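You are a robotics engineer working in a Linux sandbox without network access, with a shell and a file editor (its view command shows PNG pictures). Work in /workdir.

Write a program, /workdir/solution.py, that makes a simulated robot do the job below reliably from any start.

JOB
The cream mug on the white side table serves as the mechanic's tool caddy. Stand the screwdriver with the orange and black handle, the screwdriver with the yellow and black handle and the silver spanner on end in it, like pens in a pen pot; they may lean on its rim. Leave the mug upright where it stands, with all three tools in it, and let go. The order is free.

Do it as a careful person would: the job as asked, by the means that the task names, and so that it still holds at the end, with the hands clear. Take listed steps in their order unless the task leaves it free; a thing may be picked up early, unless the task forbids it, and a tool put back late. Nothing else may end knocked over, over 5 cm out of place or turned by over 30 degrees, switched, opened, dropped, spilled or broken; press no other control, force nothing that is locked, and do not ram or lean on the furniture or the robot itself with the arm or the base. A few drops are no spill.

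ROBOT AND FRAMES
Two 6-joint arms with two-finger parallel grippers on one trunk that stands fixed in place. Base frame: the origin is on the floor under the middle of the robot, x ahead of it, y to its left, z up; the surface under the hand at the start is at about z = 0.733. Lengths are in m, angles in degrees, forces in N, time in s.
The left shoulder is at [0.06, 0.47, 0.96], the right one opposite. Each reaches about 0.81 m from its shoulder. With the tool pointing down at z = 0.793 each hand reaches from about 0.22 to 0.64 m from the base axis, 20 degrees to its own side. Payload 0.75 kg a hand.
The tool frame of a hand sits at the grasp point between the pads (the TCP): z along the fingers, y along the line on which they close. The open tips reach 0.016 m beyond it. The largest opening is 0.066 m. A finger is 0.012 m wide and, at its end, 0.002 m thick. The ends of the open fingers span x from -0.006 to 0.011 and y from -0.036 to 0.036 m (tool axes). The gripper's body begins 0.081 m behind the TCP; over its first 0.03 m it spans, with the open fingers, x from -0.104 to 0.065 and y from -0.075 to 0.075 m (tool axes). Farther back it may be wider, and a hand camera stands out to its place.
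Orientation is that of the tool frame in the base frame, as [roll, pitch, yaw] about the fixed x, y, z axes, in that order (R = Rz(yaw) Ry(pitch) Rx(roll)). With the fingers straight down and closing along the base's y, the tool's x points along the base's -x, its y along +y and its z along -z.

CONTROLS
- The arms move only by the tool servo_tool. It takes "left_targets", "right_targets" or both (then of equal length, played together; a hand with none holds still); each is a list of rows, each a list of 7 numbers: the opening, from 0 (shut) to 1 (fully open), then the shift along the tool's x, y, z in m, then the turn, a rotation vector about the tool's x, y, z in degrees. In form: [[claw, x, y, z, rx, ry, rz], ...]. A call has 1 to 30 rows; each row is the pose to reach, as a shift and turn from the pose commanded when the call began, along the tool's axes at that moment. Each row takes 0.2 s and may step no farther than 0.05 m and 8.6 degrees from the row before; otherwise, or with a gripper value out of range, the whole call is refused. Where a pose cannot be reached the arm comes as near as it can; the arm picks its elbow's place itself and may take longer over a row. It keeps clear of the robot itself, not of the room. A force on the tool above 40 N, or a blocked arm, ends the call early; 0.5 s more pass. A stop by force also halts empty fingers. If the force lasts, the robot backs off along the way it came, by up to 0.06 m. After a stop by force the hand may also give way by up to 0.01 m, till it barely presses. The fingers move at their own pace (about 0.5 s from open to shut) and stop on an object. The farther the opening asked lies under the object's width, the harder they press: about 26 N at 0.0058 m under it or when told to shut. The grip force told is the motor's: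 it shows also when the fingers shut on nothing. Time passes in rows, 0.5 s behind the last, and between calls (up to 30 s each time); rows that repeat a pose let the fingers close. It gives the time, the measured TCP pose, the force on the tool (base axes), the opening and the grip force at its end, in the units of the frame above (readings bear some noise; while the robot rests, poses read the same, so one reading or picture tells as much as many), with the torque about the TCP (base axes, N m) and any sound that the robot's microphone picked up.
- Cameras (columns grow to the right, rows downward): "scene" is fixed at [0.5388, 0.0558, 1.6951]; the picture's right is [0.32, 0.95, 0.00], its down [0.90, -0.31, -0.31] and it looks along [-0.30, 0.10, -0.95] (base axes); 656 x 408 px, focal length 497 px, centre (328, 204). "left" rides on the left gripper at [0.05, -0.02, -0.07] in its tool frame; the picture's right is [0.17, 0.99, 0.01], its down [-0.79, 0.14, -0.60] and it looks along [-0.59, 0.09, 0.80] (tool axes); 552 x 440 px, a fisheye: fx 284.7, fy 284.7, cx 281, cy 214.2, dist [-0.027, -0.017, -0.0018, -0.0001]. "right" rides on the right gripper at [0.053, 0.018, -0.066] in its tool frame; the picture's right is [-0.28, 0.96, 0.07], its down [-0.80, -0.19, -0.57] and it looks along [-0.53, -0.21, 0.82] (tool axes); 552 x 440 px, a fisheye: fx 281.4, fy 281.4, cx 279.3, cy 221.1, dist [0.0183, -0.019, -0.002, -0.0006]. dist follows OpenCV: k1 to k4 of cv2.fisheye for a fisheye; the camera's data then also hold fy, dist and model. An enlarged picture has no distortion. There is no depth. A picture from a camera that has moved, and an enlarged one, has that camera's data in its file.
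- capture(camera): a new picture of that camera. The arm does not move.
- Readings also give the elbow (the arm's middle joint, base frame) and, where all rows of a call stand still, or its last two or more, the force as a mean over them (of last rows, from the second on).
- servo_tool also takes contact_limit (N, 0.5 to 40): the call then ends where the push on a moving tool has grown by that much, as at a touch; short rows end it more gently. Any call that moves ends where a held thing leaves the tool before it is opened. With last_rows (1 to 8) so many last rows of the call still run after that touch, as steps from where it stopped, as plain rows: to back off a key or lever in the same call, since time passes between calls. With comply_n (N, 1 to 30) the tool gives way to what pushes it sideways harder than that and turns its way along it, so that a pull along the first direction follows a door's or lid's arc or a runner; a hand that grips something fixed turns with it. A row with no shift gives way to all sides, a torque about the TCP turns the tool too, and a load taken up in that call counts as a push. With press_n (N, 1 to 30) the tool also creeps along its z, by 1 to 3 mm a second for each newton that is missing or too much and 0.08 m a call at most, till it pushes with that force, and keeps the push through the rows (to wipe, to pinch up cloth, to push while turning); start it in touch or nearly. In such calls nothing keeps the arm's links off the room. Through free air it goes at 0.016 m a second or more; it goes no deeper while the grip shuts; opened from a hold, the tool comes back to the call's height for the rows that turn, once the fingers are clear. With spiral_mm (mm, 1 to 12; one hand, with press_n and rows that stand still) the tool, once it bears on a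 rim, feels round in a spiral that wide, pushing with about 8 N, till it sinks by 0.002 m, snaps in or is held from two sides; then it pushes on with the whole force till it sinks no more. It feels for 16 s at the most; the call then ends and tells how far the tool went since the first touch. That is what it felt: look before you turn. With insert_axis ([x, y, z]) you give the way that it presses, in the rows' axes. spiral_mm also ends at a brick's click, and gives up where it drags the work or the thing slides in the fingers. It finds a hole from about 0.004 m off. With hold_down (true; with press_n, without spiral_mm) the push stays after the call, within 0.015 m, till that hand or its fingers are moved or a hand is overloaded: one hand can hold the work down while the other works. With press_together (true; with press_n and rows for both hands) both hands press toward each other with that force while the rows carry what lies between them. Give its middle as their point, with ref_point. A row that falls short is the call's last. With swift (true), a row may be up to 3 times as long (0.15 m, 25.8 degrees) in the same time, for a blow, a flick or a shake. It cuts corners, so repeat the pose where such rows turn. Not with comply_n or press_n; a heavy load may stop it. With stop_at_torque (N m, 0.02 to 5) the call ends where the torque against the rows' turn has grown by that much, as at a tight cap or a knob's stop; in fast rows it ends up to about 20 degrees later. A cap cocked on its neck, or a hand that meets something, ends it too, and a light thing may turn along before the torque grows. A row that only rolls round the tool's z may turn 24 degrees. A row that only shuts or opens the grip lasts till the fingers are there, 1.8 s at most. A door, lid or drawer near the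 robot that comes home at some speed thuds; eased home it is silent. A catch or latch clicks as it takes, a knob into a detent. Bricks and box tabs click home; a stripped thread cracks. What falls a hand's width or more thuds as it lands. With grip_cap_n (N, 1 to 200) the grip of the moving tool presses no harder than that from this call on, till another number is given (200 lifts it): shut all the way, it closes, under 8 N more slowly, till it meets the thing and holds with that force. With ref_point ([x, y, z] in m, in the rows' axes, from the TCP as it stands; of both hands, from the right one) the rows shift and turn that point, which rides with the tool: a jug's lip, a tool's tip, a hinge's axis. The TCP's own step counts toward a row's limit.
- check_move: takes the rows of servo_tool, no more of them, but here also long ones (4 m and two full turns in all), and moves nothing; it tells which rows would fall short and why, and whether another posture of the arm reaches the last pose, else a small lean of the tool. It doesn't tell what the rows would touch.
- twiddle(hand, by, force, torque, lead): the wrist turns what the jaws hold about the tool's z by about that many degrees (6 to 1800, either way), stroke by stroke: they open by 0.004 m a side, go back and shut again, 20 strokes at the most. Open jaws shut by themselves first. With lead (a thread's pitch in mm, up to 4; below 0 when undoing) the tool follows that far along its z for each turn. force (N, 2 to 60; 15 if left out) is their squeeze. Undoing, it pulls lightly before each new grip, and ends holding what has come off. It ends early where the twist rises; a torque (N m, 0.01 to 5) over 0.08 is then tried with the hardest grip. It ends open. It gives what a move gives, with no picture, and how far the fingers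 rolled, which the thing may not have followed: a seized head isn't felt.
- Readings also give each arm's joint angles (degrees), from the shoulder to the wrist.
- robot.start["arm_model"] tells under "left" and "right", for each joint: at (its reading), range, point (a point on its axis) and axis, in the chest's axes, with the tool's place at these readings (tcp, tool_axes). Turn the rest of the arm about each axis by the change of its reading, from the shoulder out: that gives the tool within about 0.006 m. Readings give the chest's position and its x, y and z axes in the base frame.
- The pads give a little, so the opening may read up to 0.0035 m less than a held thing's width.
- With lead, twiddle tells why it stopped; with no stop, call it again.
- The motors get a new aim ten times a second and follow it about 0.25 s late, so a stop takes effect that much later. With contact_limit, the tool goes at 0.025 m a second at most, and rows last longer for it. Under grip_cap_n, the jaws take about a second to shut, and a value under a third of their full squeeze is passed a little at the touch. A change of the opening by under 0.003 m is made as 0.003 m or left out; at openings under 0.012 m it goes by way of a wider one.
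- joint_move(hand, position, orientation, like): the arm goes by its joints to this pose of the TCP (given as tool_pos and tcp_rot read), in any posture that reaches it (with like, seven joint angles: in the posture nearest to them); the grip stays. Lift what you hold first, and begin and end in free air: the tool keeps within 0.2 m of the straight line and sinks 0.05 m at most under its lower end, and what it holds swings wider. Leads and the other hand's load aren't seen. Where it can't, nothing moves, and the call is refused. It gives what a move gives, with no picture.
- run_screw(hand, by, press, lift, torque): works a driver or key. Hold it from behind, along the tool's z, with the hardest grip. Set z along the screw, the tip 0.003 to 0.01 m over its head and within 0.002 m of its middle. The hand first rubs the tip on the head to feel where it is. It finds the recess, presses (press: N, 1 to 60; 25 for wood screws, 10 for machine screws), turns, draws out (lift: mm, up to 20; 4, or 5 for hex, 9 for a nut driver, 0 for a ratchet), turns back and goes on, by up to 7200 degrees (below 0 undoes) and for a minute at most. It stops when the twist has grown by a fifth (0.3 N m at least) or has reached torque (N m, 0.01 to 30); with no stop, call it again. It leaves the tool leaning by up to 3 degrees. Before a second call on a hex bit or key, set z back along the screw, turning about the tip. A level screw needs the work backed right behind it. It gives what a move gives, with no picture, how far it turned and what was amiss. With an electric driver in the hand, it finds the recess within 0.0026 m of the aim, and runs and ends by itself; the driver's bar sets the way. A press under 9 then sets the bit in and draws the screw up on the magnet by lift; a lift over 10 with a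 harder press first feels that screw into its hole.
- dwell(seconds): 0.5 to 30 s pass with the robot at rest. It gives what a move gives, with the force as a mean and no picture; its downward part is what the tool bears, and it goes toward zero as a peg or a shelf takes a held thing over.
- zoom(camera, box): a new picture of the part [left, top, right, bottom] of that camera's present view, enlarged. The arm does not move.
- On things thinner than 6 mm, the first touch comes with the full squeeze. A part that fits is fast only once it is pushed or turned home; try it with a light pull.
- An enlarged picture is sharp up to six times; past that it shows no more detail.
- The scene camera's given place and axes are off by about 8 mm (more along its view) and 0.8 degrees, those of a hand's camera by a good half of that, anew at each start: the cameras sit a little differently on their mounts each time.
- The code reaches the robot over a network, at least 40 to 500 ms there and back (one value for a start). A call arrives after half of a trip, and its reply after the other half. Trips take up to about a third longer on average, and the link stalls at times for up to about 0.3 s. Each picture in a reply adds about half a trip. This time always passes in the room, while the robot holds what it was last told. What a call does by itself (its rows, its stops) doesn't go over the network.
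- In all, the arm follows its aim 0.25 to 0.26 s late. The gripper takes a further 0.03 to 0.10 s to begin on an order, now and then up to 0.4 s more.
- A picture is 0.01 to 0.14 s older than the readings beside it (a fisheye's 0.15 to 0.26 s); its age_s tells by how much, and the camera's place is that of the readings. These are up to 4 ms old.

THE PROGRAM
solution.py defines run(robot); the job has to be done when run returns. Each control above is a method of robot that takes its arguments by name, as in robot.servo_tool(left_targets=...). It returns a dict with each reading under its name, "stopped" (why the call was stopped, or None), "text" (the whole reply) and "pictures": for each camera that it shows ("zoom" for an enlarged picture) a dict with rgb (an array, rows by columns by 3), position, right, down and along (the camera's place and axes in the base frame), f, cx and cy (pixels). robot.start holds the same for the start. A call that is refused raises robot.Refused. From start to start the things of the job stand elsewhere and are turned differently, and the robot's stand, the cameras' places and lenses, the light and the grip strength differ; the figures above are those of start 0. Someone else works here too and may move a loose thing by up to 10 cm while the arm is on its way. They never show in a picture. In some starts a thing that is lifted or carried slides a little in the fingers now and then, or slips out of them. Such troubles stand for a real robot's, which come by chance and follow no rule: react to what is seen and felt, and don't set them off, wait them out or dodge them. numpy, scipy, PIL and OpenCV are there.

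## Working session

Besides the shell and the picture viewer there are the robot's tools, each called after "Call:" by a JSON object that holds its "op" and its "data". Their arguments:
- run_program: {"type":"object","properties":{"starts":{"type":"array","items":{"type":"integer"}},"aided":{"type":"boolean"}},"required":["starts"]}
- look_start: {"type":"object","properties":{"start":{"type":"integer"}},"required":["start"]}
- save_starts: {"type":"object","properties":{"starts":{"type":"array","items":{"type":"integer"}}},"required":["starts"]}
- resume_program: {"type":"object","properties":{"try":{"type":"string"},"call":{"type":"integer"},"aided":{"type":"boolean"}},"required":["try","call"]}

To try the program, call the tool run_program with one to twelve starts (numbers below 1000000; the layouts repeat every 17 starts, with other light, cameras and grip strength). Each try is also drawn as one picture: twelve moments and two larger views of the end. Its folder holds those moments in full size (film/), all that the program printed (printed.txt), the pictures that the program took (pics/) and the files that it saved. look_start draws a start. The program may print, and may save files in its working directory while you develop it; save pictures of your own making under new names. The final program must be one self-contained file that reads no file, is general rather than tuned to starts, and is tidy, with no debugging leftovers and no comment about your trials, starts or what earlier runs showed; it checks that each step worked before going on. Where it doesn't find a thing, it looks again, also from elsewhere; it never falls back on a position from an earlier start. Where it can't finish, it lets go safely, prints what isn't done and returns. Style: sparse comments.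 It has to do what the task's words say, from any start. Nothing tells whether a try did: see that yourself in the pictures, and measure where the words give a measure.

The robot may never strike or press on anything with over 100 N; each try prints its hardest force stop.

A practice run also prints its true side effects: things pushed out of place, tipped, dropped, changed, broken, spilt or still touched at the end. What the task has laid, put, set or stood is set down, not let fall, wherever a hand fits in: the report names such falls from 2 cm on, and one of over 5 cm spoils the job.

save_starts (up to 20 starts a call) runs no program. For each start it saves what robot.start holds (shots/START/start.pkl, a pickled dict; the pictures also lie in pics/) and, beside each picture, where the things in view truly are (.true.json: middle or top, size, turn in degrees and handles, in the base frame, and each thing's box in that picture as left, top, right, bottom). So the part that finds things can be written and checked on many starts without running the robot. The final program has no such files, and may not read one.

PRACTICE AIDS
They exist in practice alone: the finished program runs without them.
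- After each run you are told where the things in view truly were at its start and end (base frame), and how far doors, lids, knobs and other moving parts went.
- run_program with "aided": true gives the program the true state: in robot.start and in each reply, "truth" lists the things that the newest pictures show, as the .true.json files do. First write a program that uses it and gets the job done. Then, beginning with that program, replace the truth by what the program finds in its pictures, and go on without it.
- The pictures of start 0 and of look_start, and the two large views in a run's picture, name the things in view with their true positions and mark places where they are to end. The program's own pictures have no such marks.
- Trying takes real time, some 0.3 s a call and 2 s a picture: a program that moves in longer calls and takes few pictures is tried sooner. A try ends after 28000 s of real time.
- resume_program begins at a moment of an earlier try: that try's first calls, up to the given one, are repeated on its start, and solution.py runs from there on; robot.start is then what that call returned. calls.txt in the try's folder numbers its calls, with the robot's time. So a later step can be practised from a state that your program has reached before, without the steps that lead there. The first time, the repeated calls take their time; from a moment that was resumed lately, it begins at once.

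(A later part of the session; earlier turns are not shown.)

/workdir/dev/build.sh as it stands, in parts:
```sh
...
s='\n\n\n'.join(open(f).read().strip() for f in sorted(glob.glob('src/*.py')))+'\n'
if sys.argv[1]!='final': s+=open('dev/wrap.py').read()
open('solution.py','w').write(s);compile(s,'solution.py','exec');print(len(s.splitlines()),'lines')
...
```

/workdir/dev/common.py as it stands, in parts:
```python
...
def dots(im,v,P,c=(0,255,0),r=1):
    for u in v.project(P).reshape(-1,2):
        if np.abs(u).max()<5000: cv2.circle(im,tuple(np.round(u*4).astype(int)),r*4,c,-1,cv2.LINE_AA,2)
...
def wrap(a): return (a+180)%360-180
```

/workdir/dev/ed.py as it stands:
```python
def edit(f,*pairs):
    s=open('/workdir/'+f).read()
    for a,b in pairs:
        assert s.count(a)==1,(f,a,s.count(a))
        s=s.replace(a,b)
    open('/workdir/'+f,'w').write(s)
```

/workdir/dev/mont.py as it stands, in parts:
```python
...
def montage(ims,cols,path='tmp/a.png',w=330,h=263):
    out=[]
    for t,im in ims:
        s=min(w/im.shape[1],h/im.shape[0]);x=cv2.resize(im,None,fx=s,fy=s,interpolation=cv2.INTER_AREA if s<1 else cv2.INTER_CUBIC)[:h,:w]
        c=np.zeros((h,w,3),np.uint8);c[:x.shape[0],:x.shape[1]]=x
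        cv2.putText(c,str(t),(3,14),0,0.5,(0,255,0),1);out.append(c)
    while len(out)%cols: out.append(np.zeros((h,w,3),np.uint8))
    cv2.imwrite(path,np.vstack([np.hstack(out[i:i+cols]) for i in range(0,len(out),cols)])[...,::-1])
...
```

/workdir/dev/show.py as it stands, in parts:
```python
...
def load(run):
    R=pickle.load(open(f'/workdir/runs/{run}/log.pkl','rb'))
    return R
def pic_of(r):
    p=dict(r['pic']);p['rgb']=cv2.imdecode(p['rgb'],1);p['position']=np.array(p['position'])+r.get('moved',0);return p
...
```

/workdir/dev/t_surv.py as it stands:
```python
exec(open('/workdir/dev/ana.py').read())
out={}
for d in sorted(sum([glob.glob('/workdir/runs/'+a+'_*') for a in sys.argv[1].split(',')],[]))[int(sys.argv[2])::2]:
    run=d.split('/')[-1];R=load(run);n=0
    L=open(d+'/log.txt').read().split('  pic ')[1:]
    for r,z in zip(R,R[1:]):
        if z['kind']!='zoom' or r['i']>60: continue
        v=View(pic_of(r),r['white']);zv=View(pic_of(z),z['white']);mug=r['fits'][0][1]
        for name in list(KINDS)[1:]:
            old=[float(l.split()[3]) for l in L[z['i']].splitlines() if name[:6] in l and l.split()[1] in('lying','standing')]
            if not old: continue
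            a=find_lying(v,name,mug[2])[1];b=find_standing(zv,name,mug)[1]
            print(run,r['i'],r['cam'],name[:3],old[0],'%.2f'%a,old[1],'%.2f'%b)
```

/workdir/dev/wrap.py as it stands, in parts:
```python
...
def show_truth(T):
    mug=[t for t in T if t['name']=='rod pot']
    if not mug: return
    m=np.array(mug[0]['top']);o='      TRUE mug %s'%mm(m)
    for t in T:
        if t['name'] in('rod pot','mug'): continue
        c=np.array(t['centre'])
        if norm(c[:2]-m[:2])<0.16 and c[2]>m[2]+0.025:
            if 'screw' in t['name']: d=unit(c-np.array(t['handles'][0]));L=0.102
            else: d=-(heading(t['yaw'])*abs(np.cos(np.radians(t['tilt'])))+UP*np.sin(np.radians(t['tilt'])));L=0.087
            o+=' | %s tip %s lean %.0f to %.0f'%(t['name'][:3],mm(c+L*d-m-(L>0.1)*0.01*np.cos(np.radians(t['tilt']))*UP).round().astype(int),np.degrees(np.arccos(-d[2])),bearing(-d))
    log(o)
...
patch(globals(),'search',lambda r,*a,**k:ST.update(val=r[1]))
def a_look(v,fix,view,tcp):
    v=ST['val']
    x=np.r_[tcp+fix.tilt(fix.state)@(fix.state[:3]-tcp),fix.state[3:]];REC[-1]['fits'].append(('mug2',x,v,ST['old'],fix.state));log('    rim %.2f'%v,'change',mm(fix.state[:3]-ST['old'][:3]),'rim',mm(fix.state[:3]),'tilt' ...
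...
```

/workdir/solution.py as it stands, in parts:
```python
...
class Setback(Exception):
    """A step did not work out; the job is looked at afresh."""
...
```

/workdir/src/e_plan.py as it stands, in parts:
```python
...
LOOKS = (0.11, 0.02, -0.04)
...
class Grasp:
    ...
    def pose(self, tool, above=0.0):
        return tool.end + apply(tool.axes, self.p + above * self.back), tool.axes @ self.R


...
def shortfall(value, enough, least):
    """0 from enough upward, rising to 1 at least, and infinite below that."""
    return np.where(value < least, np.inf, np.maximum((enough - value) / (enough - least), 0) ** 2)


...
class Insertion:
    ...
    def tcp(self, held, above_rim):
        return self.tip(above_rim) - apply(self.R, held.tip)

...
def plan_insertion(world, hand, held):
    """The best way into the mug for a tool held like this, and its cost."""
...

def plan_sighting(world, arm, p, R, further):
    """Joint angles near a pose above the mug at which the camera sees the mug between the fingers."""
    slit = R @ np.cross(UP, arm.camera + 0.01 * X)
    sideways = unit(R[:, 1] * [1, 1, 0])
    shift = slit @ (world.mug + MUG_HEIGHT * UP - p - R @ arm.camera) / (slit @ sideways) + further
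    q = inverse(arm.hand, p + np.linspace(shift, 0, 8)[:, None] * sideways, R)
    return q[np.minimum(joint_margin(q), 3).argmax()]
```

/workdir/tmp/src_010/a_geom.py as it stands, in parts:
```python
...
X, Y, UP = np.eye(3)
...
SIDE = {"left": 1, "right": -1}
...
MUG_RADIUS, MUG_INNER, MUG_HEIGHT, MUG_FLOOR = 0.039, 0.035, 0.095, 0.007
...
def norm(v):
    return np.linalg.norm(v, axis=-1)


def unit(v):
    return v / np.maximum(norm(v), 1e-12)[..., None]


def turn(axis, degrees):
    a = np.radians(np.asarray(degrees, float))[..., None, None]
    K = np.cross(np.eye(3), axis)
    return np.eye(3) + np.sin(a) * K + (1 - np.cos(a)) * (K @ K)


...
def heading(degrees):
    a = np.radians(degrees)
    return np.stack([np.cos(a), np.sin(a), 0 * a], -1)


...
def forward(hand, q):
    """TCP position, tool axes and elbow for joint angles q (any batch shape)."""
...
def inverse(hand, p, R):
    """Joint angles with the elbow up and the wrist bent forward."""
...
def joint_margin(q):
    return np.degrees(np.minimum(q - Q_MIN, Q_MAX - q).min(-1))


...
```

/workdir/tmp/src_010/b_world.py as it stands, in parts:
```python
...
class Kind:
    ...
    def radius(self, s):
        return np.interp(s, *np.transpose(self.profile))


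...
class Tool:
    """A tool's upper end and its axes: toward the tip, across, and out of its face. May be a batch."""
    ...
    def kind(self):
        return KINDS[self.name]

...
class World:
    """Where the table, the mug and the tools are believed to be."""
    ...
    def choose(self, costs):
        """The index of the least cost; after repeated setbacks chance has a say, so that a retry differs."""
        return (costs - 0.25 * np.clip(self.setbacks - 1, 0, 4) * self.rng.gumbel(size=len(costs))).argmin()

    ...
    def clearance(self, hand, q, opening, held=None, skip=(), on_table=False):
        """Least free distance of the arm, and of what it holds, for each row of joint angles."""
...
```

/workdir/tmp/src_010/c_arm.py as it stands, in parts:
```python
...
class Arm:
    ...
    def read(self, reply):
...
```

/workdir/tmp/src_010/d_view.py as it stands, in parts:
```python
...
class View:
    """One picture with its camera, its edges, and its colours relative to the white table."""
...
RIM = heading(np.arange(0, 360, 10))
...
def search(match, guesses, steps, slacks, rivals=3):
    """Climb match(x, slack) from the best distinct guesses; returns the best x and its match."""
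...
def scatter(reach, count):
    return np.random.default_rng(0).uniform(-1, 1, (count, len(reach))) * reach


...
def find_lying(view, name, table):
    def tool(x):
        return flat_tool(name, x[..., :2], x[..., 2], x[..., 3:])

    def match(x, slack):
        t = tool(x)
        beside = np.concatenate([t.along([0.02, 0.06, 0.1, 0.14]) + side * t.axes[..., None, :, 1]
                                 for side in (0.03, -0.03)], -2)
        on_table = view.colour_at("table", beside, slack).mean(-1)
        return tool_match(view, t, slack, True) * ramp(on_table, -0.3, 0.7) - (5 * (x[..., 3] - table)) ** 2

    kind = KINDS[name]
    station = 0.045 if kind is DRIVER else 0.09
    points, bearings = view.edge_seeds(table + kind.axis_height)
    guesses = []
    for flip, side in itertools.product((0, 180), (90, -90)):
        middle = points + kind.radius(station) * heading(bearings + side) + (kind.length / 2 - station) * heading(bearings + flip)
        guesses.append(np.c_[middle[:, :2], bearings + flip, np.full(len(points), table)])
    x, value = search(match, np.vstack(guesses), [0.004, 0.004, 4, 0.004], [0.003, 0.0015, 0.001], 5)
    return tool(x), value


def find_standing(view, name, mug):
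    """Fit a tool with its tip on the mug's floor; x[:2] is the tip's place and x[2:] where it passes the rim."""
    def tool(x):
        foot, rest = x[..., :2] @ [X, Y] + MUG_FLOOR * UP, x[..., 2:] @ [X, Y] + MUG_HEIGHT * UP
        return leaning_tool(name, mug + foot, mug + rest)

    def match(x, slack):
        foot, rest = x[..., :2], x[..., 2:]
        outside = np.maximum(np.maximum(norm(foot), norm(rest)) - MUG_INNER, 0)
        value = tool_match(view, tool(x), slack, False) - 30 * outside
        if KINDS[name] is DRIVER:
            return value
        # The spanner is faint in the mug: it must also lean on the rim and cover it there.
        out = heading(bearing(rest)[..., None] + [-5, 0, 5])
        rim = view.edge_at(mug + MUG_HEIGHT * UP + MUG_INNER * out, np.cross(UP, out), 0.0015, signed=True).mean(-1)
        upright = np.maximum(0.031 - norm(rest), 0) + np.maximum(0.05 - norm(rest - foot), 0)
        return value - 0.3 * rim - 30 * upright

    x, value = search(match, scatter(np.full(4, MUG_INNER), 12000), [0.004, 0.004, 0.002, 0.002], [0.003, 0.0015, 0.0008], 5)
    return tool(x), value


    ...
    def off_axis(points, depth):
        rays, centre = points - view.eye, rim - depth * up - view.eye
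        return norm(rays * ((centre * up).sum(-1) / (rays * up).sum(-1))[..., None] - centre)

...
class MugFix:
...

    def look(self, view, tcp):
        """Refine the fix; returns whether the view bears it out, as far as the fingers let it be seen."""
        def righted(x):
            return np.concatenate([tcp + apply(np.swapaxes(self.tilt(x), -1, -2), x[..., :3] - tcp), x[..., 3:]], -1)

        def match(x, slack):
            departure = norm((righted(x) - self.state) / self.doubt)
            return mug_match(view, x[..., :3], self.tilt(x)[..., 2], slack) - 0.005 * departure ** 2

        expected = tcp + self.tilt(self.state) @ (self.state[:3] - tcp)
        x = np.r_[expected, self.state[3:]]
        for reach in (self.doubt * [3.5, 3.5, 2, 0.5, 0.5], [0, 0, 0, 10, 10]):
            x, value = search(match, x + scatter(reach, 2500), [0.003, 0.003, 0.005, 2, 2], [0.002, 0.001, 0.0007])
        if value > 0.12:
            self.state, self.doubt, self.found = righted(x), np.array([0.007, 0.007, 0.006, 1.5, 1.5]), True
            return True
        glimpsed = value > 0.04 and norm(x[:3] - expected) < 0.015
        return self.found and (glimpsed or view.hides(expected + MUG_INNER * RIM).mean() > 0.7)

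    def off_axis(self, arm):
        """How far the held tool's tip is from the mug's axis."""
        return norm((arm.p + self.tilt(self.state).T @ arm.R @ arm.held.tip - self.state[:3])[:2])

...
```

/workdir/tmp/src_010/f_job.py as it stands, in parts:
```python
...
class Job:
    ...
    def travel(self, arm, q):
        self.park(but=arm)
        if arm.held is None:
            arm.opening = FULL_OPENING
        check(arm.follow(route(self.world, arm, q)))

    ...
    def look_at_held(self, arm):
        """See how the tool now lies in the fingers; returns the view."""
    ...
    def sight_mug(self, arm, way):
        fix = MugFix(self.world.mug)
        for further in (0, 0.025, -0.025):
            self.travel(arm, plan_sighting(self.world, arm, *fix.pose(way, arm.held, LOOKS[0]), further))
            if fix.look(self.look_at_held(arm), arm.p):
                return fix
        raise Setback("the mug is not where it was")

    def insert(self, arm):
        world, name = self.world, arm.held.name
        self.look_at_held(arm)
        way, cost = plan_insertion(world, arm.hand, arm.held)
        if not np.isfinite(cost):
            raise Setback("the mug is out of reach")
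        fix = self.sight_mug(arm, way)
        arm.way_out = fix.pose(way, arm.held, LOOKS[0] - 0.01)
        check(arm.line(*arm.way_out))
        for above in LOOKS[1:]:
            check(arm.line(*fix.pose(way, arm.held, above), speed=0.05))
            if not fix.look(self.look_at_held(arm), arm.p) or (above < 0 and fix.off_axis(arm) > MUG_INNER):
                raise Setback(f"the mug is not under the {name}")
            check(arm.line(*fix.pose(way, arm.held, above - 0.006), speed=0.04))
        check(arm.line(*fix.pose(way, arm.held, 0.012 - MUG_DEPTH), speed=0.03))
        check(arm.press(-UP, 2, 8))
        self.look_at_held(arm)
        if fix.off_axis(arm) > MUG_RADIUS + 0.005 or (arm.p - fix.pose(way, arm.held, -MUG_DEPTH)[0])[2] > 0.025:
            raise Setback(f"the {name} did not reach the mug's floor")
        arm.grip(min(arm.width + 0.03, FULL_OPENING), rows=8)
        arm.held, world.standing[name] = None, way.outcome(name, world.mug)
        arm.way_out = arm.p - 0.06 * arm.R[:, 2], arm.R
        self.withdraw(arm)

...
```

```bash
cd /workdir && cat > tmp/e.py <<'E'
import sys;sys.path.insert(0,'dev')
from ed import edit
s=open('src/e_plan.py').read()
s=s[:s.index('def plan_sighting')]+'''def plan_sightings(world, arm, p, R):
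    """Joint angles near a pose above the mug that show it to the camera: between the fingers, then past them."""
    rim = world.mug + MUG_HEIGHT * UP
    slit = R @ np.cross(UP, arm.camera + 0.01 * X)
    sideways = unit(R[:, 1] * [1, 1, 0])
    shift = slit @ (rim - p - R @ arm.camera) / (slit @ sideways)
    between = inverse(arm.hand, p + np.linspace(shift, 0, 8)[:, None] * sideways, R)
    between = between[np.minimum(joint_margin(between), 3).argmax()]

    nodded = R @ turn(Y, np.arange(-60, 1, 5))
    eye, ray = p + nodded @ arm.camera, nodded @ [-0.27, -0.25 * SIDE[arm.hand], 1]
    shift = rim - eye - ray * (rim - eye)[:, 2:] / np.minimum(ray[:, 2:], -0.1)
    past = inverse(arm.hand, p + shift, nodded)
    cost = (10 * norm(shift) + shortfall(joint_margin(past), 10, 0)
            + shortfall(world.clearance(arm.hand, past, arm.width, arm.held), 0.03, 0.005))
    return between, past[cost.argmin()] if np.isfinite(cost.min()) else between
'''
open('src/e_plan.py','w').write(s)
edit('src/f_job.py',('''        for further in (0, 0.025, -0.025):
            self.travel(arm, plan_sighting(self.world, arm, *fix.pose(way, arm.held, LOOKS[0]), further))
            if fix.look(self.look_at_held(arm), arm.p):
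''','''        for q, enough in zip(plan_sightings(self.world, arm, *fix.pose(way, arm.held, LOOKS[0])), (0.2, 0.13)):
            self.travel(arm, q)
            if fix.look(self.look_at_held(arm), arm.p, enough):
'''),('fix.off_axis(arm) > MUG_INNER)','fix.off_axis(arm) > MUG_RADIUS)'))
edit('src/d_view.py',('def look(self, view, tcp):','def look(self, view, tcp, enough=0.12):'),('if value > 0.12:','if value > enough:'),
('''        outside = np.maximum(np.maximum(norm(foot), norm(rest)) - MUG_INNER, 0)
''','''        outside = np.maximum(np.maximum(norm(foot) - MUG_INNER, norm(rest) - MUG_RADIUS), 0)
'''),
('''        middle = points + kind.radius(station) * heading(bearings + side) + (kind.length / 2 - station) * heading(bearings + flip)
''','''        on_axis = points + kind.radius(station) * heading(bearings + side)
        middle = on_axis + (kind.length / 2 - station) * heading(bearings + flip)
'''),
('''    x, value = search(match, scatter(np.full(4, MUG_INNER), 12000), [0.004, 0.004, 0.002, 0.002], [0.003, 0.0015, 0.0008], 5)
''','''    guesses = scatter(np.full(4, MUG_INNER), 12000)
    x, value = search(match, guesses, [0.004, 0.004, 0.002, 0.002], [0.003, 0.0015, 0.0008], 5)
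'''))
edit('src/b_world.py',('costs - 0.25 * np.clip','costs - 0.12 * np.clip'))
edit('dev/wrap.py',('def a_look(v,fix,view,tcp):','def a_look(v,fix,view,tcp,*a):'))
E
python tmp/e.py; awk 'length>120{print FILENAME": "FNR}' src/*.py
cat > tmp/t7.py <<'E'
exec(open('/workdir/dev/ana.py').read())
ims=[]
for d in sorted(glob.glob('/workdir/runs/008_*')+glob.glob('/workdir/runs/010_*')):
    R=load(d.split('/')[-1]);o=''
    for a,r in zip(R,R[1:]):
        A=r['arm']
        if r['tag']!='insert' or a['tag']=='insert': continue
        w=World();w.mug=r['mug'];w.height=w.mug[2];w.standing={n:Tool(n,*t) for n,t in r['standing'].items()}
        held=Tool(*A['held']);way,c=plan_insertion(w,r['cam'],held)
        pic=pic_of(r);v=View(pic,r['white'])
        class arm: hand=r['cam'];camera=(v.eye-A['p'])@A['R'];width=A['width']
        arm.held=held;p=w.mug+way.tcp(held,LOOKS[0])
        q=plan_sightings(w,arm,p,way.R)[1];p2,R2,_=forward(arm.hand,q)
        o+=' | %s nod %2.0f shift %3.0f m%3.0f dq %3.0f'%(held.name[0],np.degrees(Rotation.from_matrix(way.R.T@R2).magnitude()),1000*norm(p2-p),joint_margin(q),np.degrees(np.abs(q-inverse(arm.hand,p,way.R)).max()))
        im=pic['rgb'].copy();dots(im,v,A['p']+(w.mug+MUG_HEIGHT*UP+MUG_RADIUS*RIM-p2)@R2@A['R'].T,(255,0,255),3)
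        if '010' in d and held.name[0]!='y': ims.append((d[-3:],im))
    print(d[-12:],o)
montage(ims[:28],7,'/workdir/tmp/a.png',w=280,h=224)
E
python tmp/t7.py
```

```text
s/008_start0  | s nod 55 shift  96 m 33 dq  51 | y nod 60 shift 188 m 27 dq  55 | o nod 60 shift  81 m  8 dq  54
/008_start10  | s nod 50 shift 101 m 33 dq  46 | y nod 60 shift  97 m 22 dq  53 | o nod 55 shift 125 m  9 dq  86
/008_start11  | s nod 55 shift  94 m 33 dq  52 | y nod 60 shift  70 m 12 dq  58 | o nod 55 shift 147 m 41 dq  50
/008_start12  | s nod 40 shift  91 m 19 dq  37 | y nod 40 shift 153 m  1 dq  43 | o nod 60 shift  81 m 26 dq  67
/008_start13  | s nod 60 shift  83 m 32 dq  60 | y nod 60 shift  71 m 21 dq  56 | o nod 60 shift  76 m 22 dq  57
/008_start14  | s nod 55 shift  88 m 32 dq  50 | y nod 60 shift  65 m 21 dq  55 | o nod 60 shift  69 m 26 dq  61
/008_start15  | s nod 60 shift  78 m 29 dq  56 | y nod 60 shift 129 m 30 dq  54 | o nod 60 shift 159 m 21 dq  59
/008_start16  | s nod 60 shift  77 m 26 dq  60 | y nod 50 shift  59 m 10 dq  59 | o nod 55 shift 161 m  8 dq 105
s/008_start2  | s nod 55 shift  80 m 32 dq  53 | y nod 60 shift  68 m 22 dq  55 | o nod 60 shift  62 m 20 dq  54
s/008_start3  | s nod 60 shift  90 m 31 dq  58 | y nod 60 shift  63 m 11 dq  55 | o nod 50 shift  80 m 33 dq  56
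s/008_start5  | s nod 55 shift  91 m 35 dq  53 | y nod 50 shift 115 m 10 dq  59 | o nod 60 shift 115 m 12 dq  74
s/008_start6  | s nod 40 shift  95 m 21 dq  38 | y nod 50 shift 108 m 19 dq  52 | o nod 60 shift 148 m 10 dq 104
010_start100  | s nod 60 shift  87 m 32 dq  55 | y nod 60 shift 131 m 29 dq  56 | o nod 55 shift 158 m 23 dq  69
010_start101  | s nod 60 shift  88 m 27 dq  60 | y nod 60 shift 152 m 44 dq  59 | o nod 50 shift 160 m 42 dq  70 | o nod 60 shift 160 m 25 dq  93
010_start102  | s nod 55 shift  93 m 33 dq  51 | y nod 60 shift 135 m 18 dq  85 | o nod 60 shift 182 m 25 dq  53
010_start103  | s nod 20 shift 164 m 15 dq  24 | y nod 40 shift 125 m 13 dq  40 | y nod 55 shift 122 m  9 dq  62 | o nod 60 shift  68 m 21 dq 114
010_start104  | s nod 55 shift  87 m 32 dq  51 | y nod 60 shift  72 m 21 dq  55 | o nod 60 shift  63 m 16 dq  52
010_start105  | s nod 50 shift  92 m 31 dq  47 | s nod 45 shift  93 m 31 dq  43 | y nod 60 shift  78 m  9 dq  56 | o nod 50 shift  78 m 27 dq  52 | o nod 50 shift  79 m 28 dq  55
010_start106  | s nod 60 shift  84 m 30 dq  56 | y nod 60 shift  70 m 22 dq  56 | o nod 60 shift  63 m 13 dq  52
010_start107  | s nod 55 shift  87 m 34 dq  53 | y nod 40 shift 204 m  8 dq 105 | y nod 40 shift 204 m  8 dq 104 | y nod 30 shift 157 m 15 dq  44 | y nod 55 shift 111 m  9 dq  67 | o nod 60 shift 161 m 10 dq 116
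010_start108  | s nod 35 shift  97 m 19 dq  31 | y nod 55 shift 122 m 18 dq  64 | o nod 35 shift 273 m  7 dq 123
010_start109  | s nod 60 shift  88 m 32 dq  58 | y nod 60 shift 118 m 10 dq  83 | o nod 55 shift  53 m 43 dq  78
010_start110  | s nod 50 shift  94 m 30 dq  50 | s nod 55 shift  93 m 30 dq  56 | y nod 50 shift  94 m 14 dq  63 | o nod 40 shift 230 m 10 dq 117
010_start116  | s nod 55 shift  88 m 31 dq  53 | y nod 60 shift  66 m 20 dq  55 | o nod 60 shift  69 m 20 dq  57
```

View /workdir/tmp/a.png

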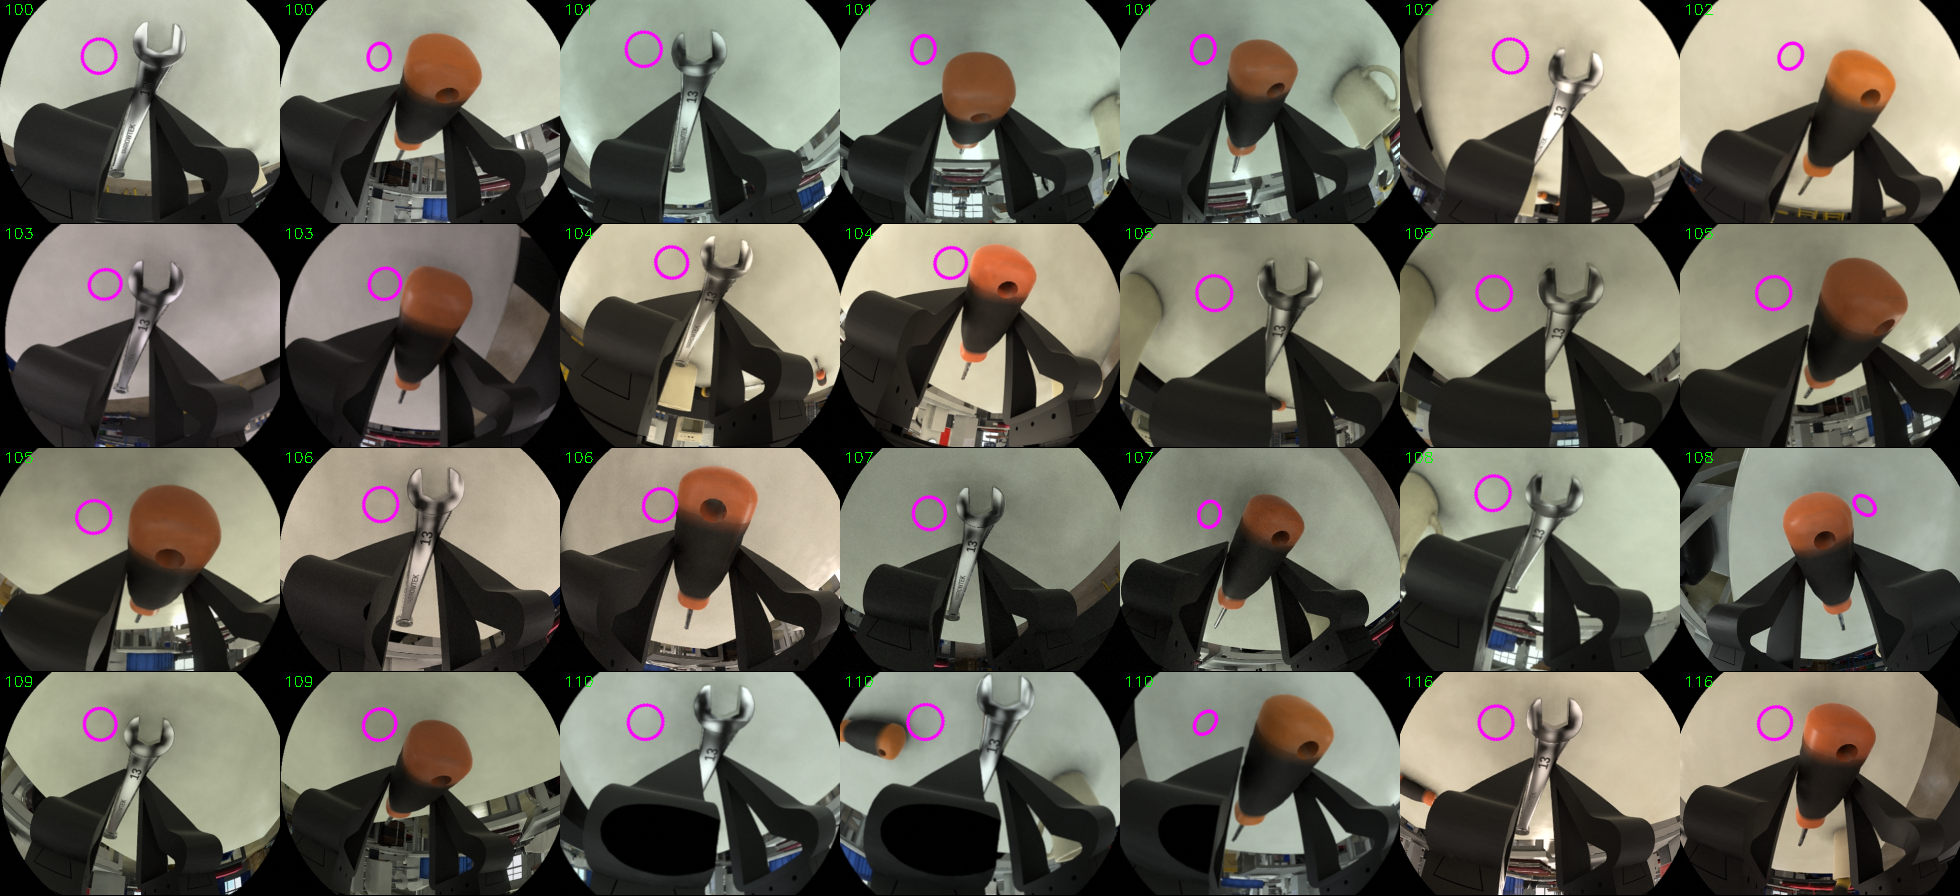

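```bash
cd /workdir && cat > tmp/e.py <<'E'
import sys;sys.path.insert(0,'dev')
from ed import edit
s=open('src/f_job.py').read()
a=s.index('        for q, enough in zip(');b=s.index('    def insert(')
s=s[:a]+'''        between, past = plan_sightings(self.world, arm, *fix.pose(way, arm.held, LOOKS[0]))
        self.travel(arm, between)
        if not fix.look(self.look_at_held(arm), arm.p, enough=0.2):
            self.travel(arm, past)
            if not fix.look(self.look_at_held(arm), arm.p):
                raise Setback("the mug is not where it was")
            self.travel(arm, between)
        return fix

'''+s[b:]
open('src/f_job.py','w').write(s)
edit('src/e_plan.py',('[-0.27, -0.25 *','[-0.3, -0.25 *'))
edit('dev/wrap.py',('def a_look(v,fix,view,tcp,*a):','def a_look(v,fix,view,tcp,*a,**k):'),
("            else: d=-(heading","            else: d=-(heading"))
E
python tmp/e.py; dev/build.sh dev; sed -i 's/enough=0.2)/enough=2 if arm.held.name[0] in "so" else 0.2)/' solution.py; grep -n "enough=2" solution.py; (python dev/t_surv.py 008,010 0 > tmp/s0.txt 2>&1 &) 
```

```text
1386 lines
1203:        if not fix.look(self.look_at_held(arm), arm.p, enough=2 if arm.held.name[0] in "so" else 0.2):
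```

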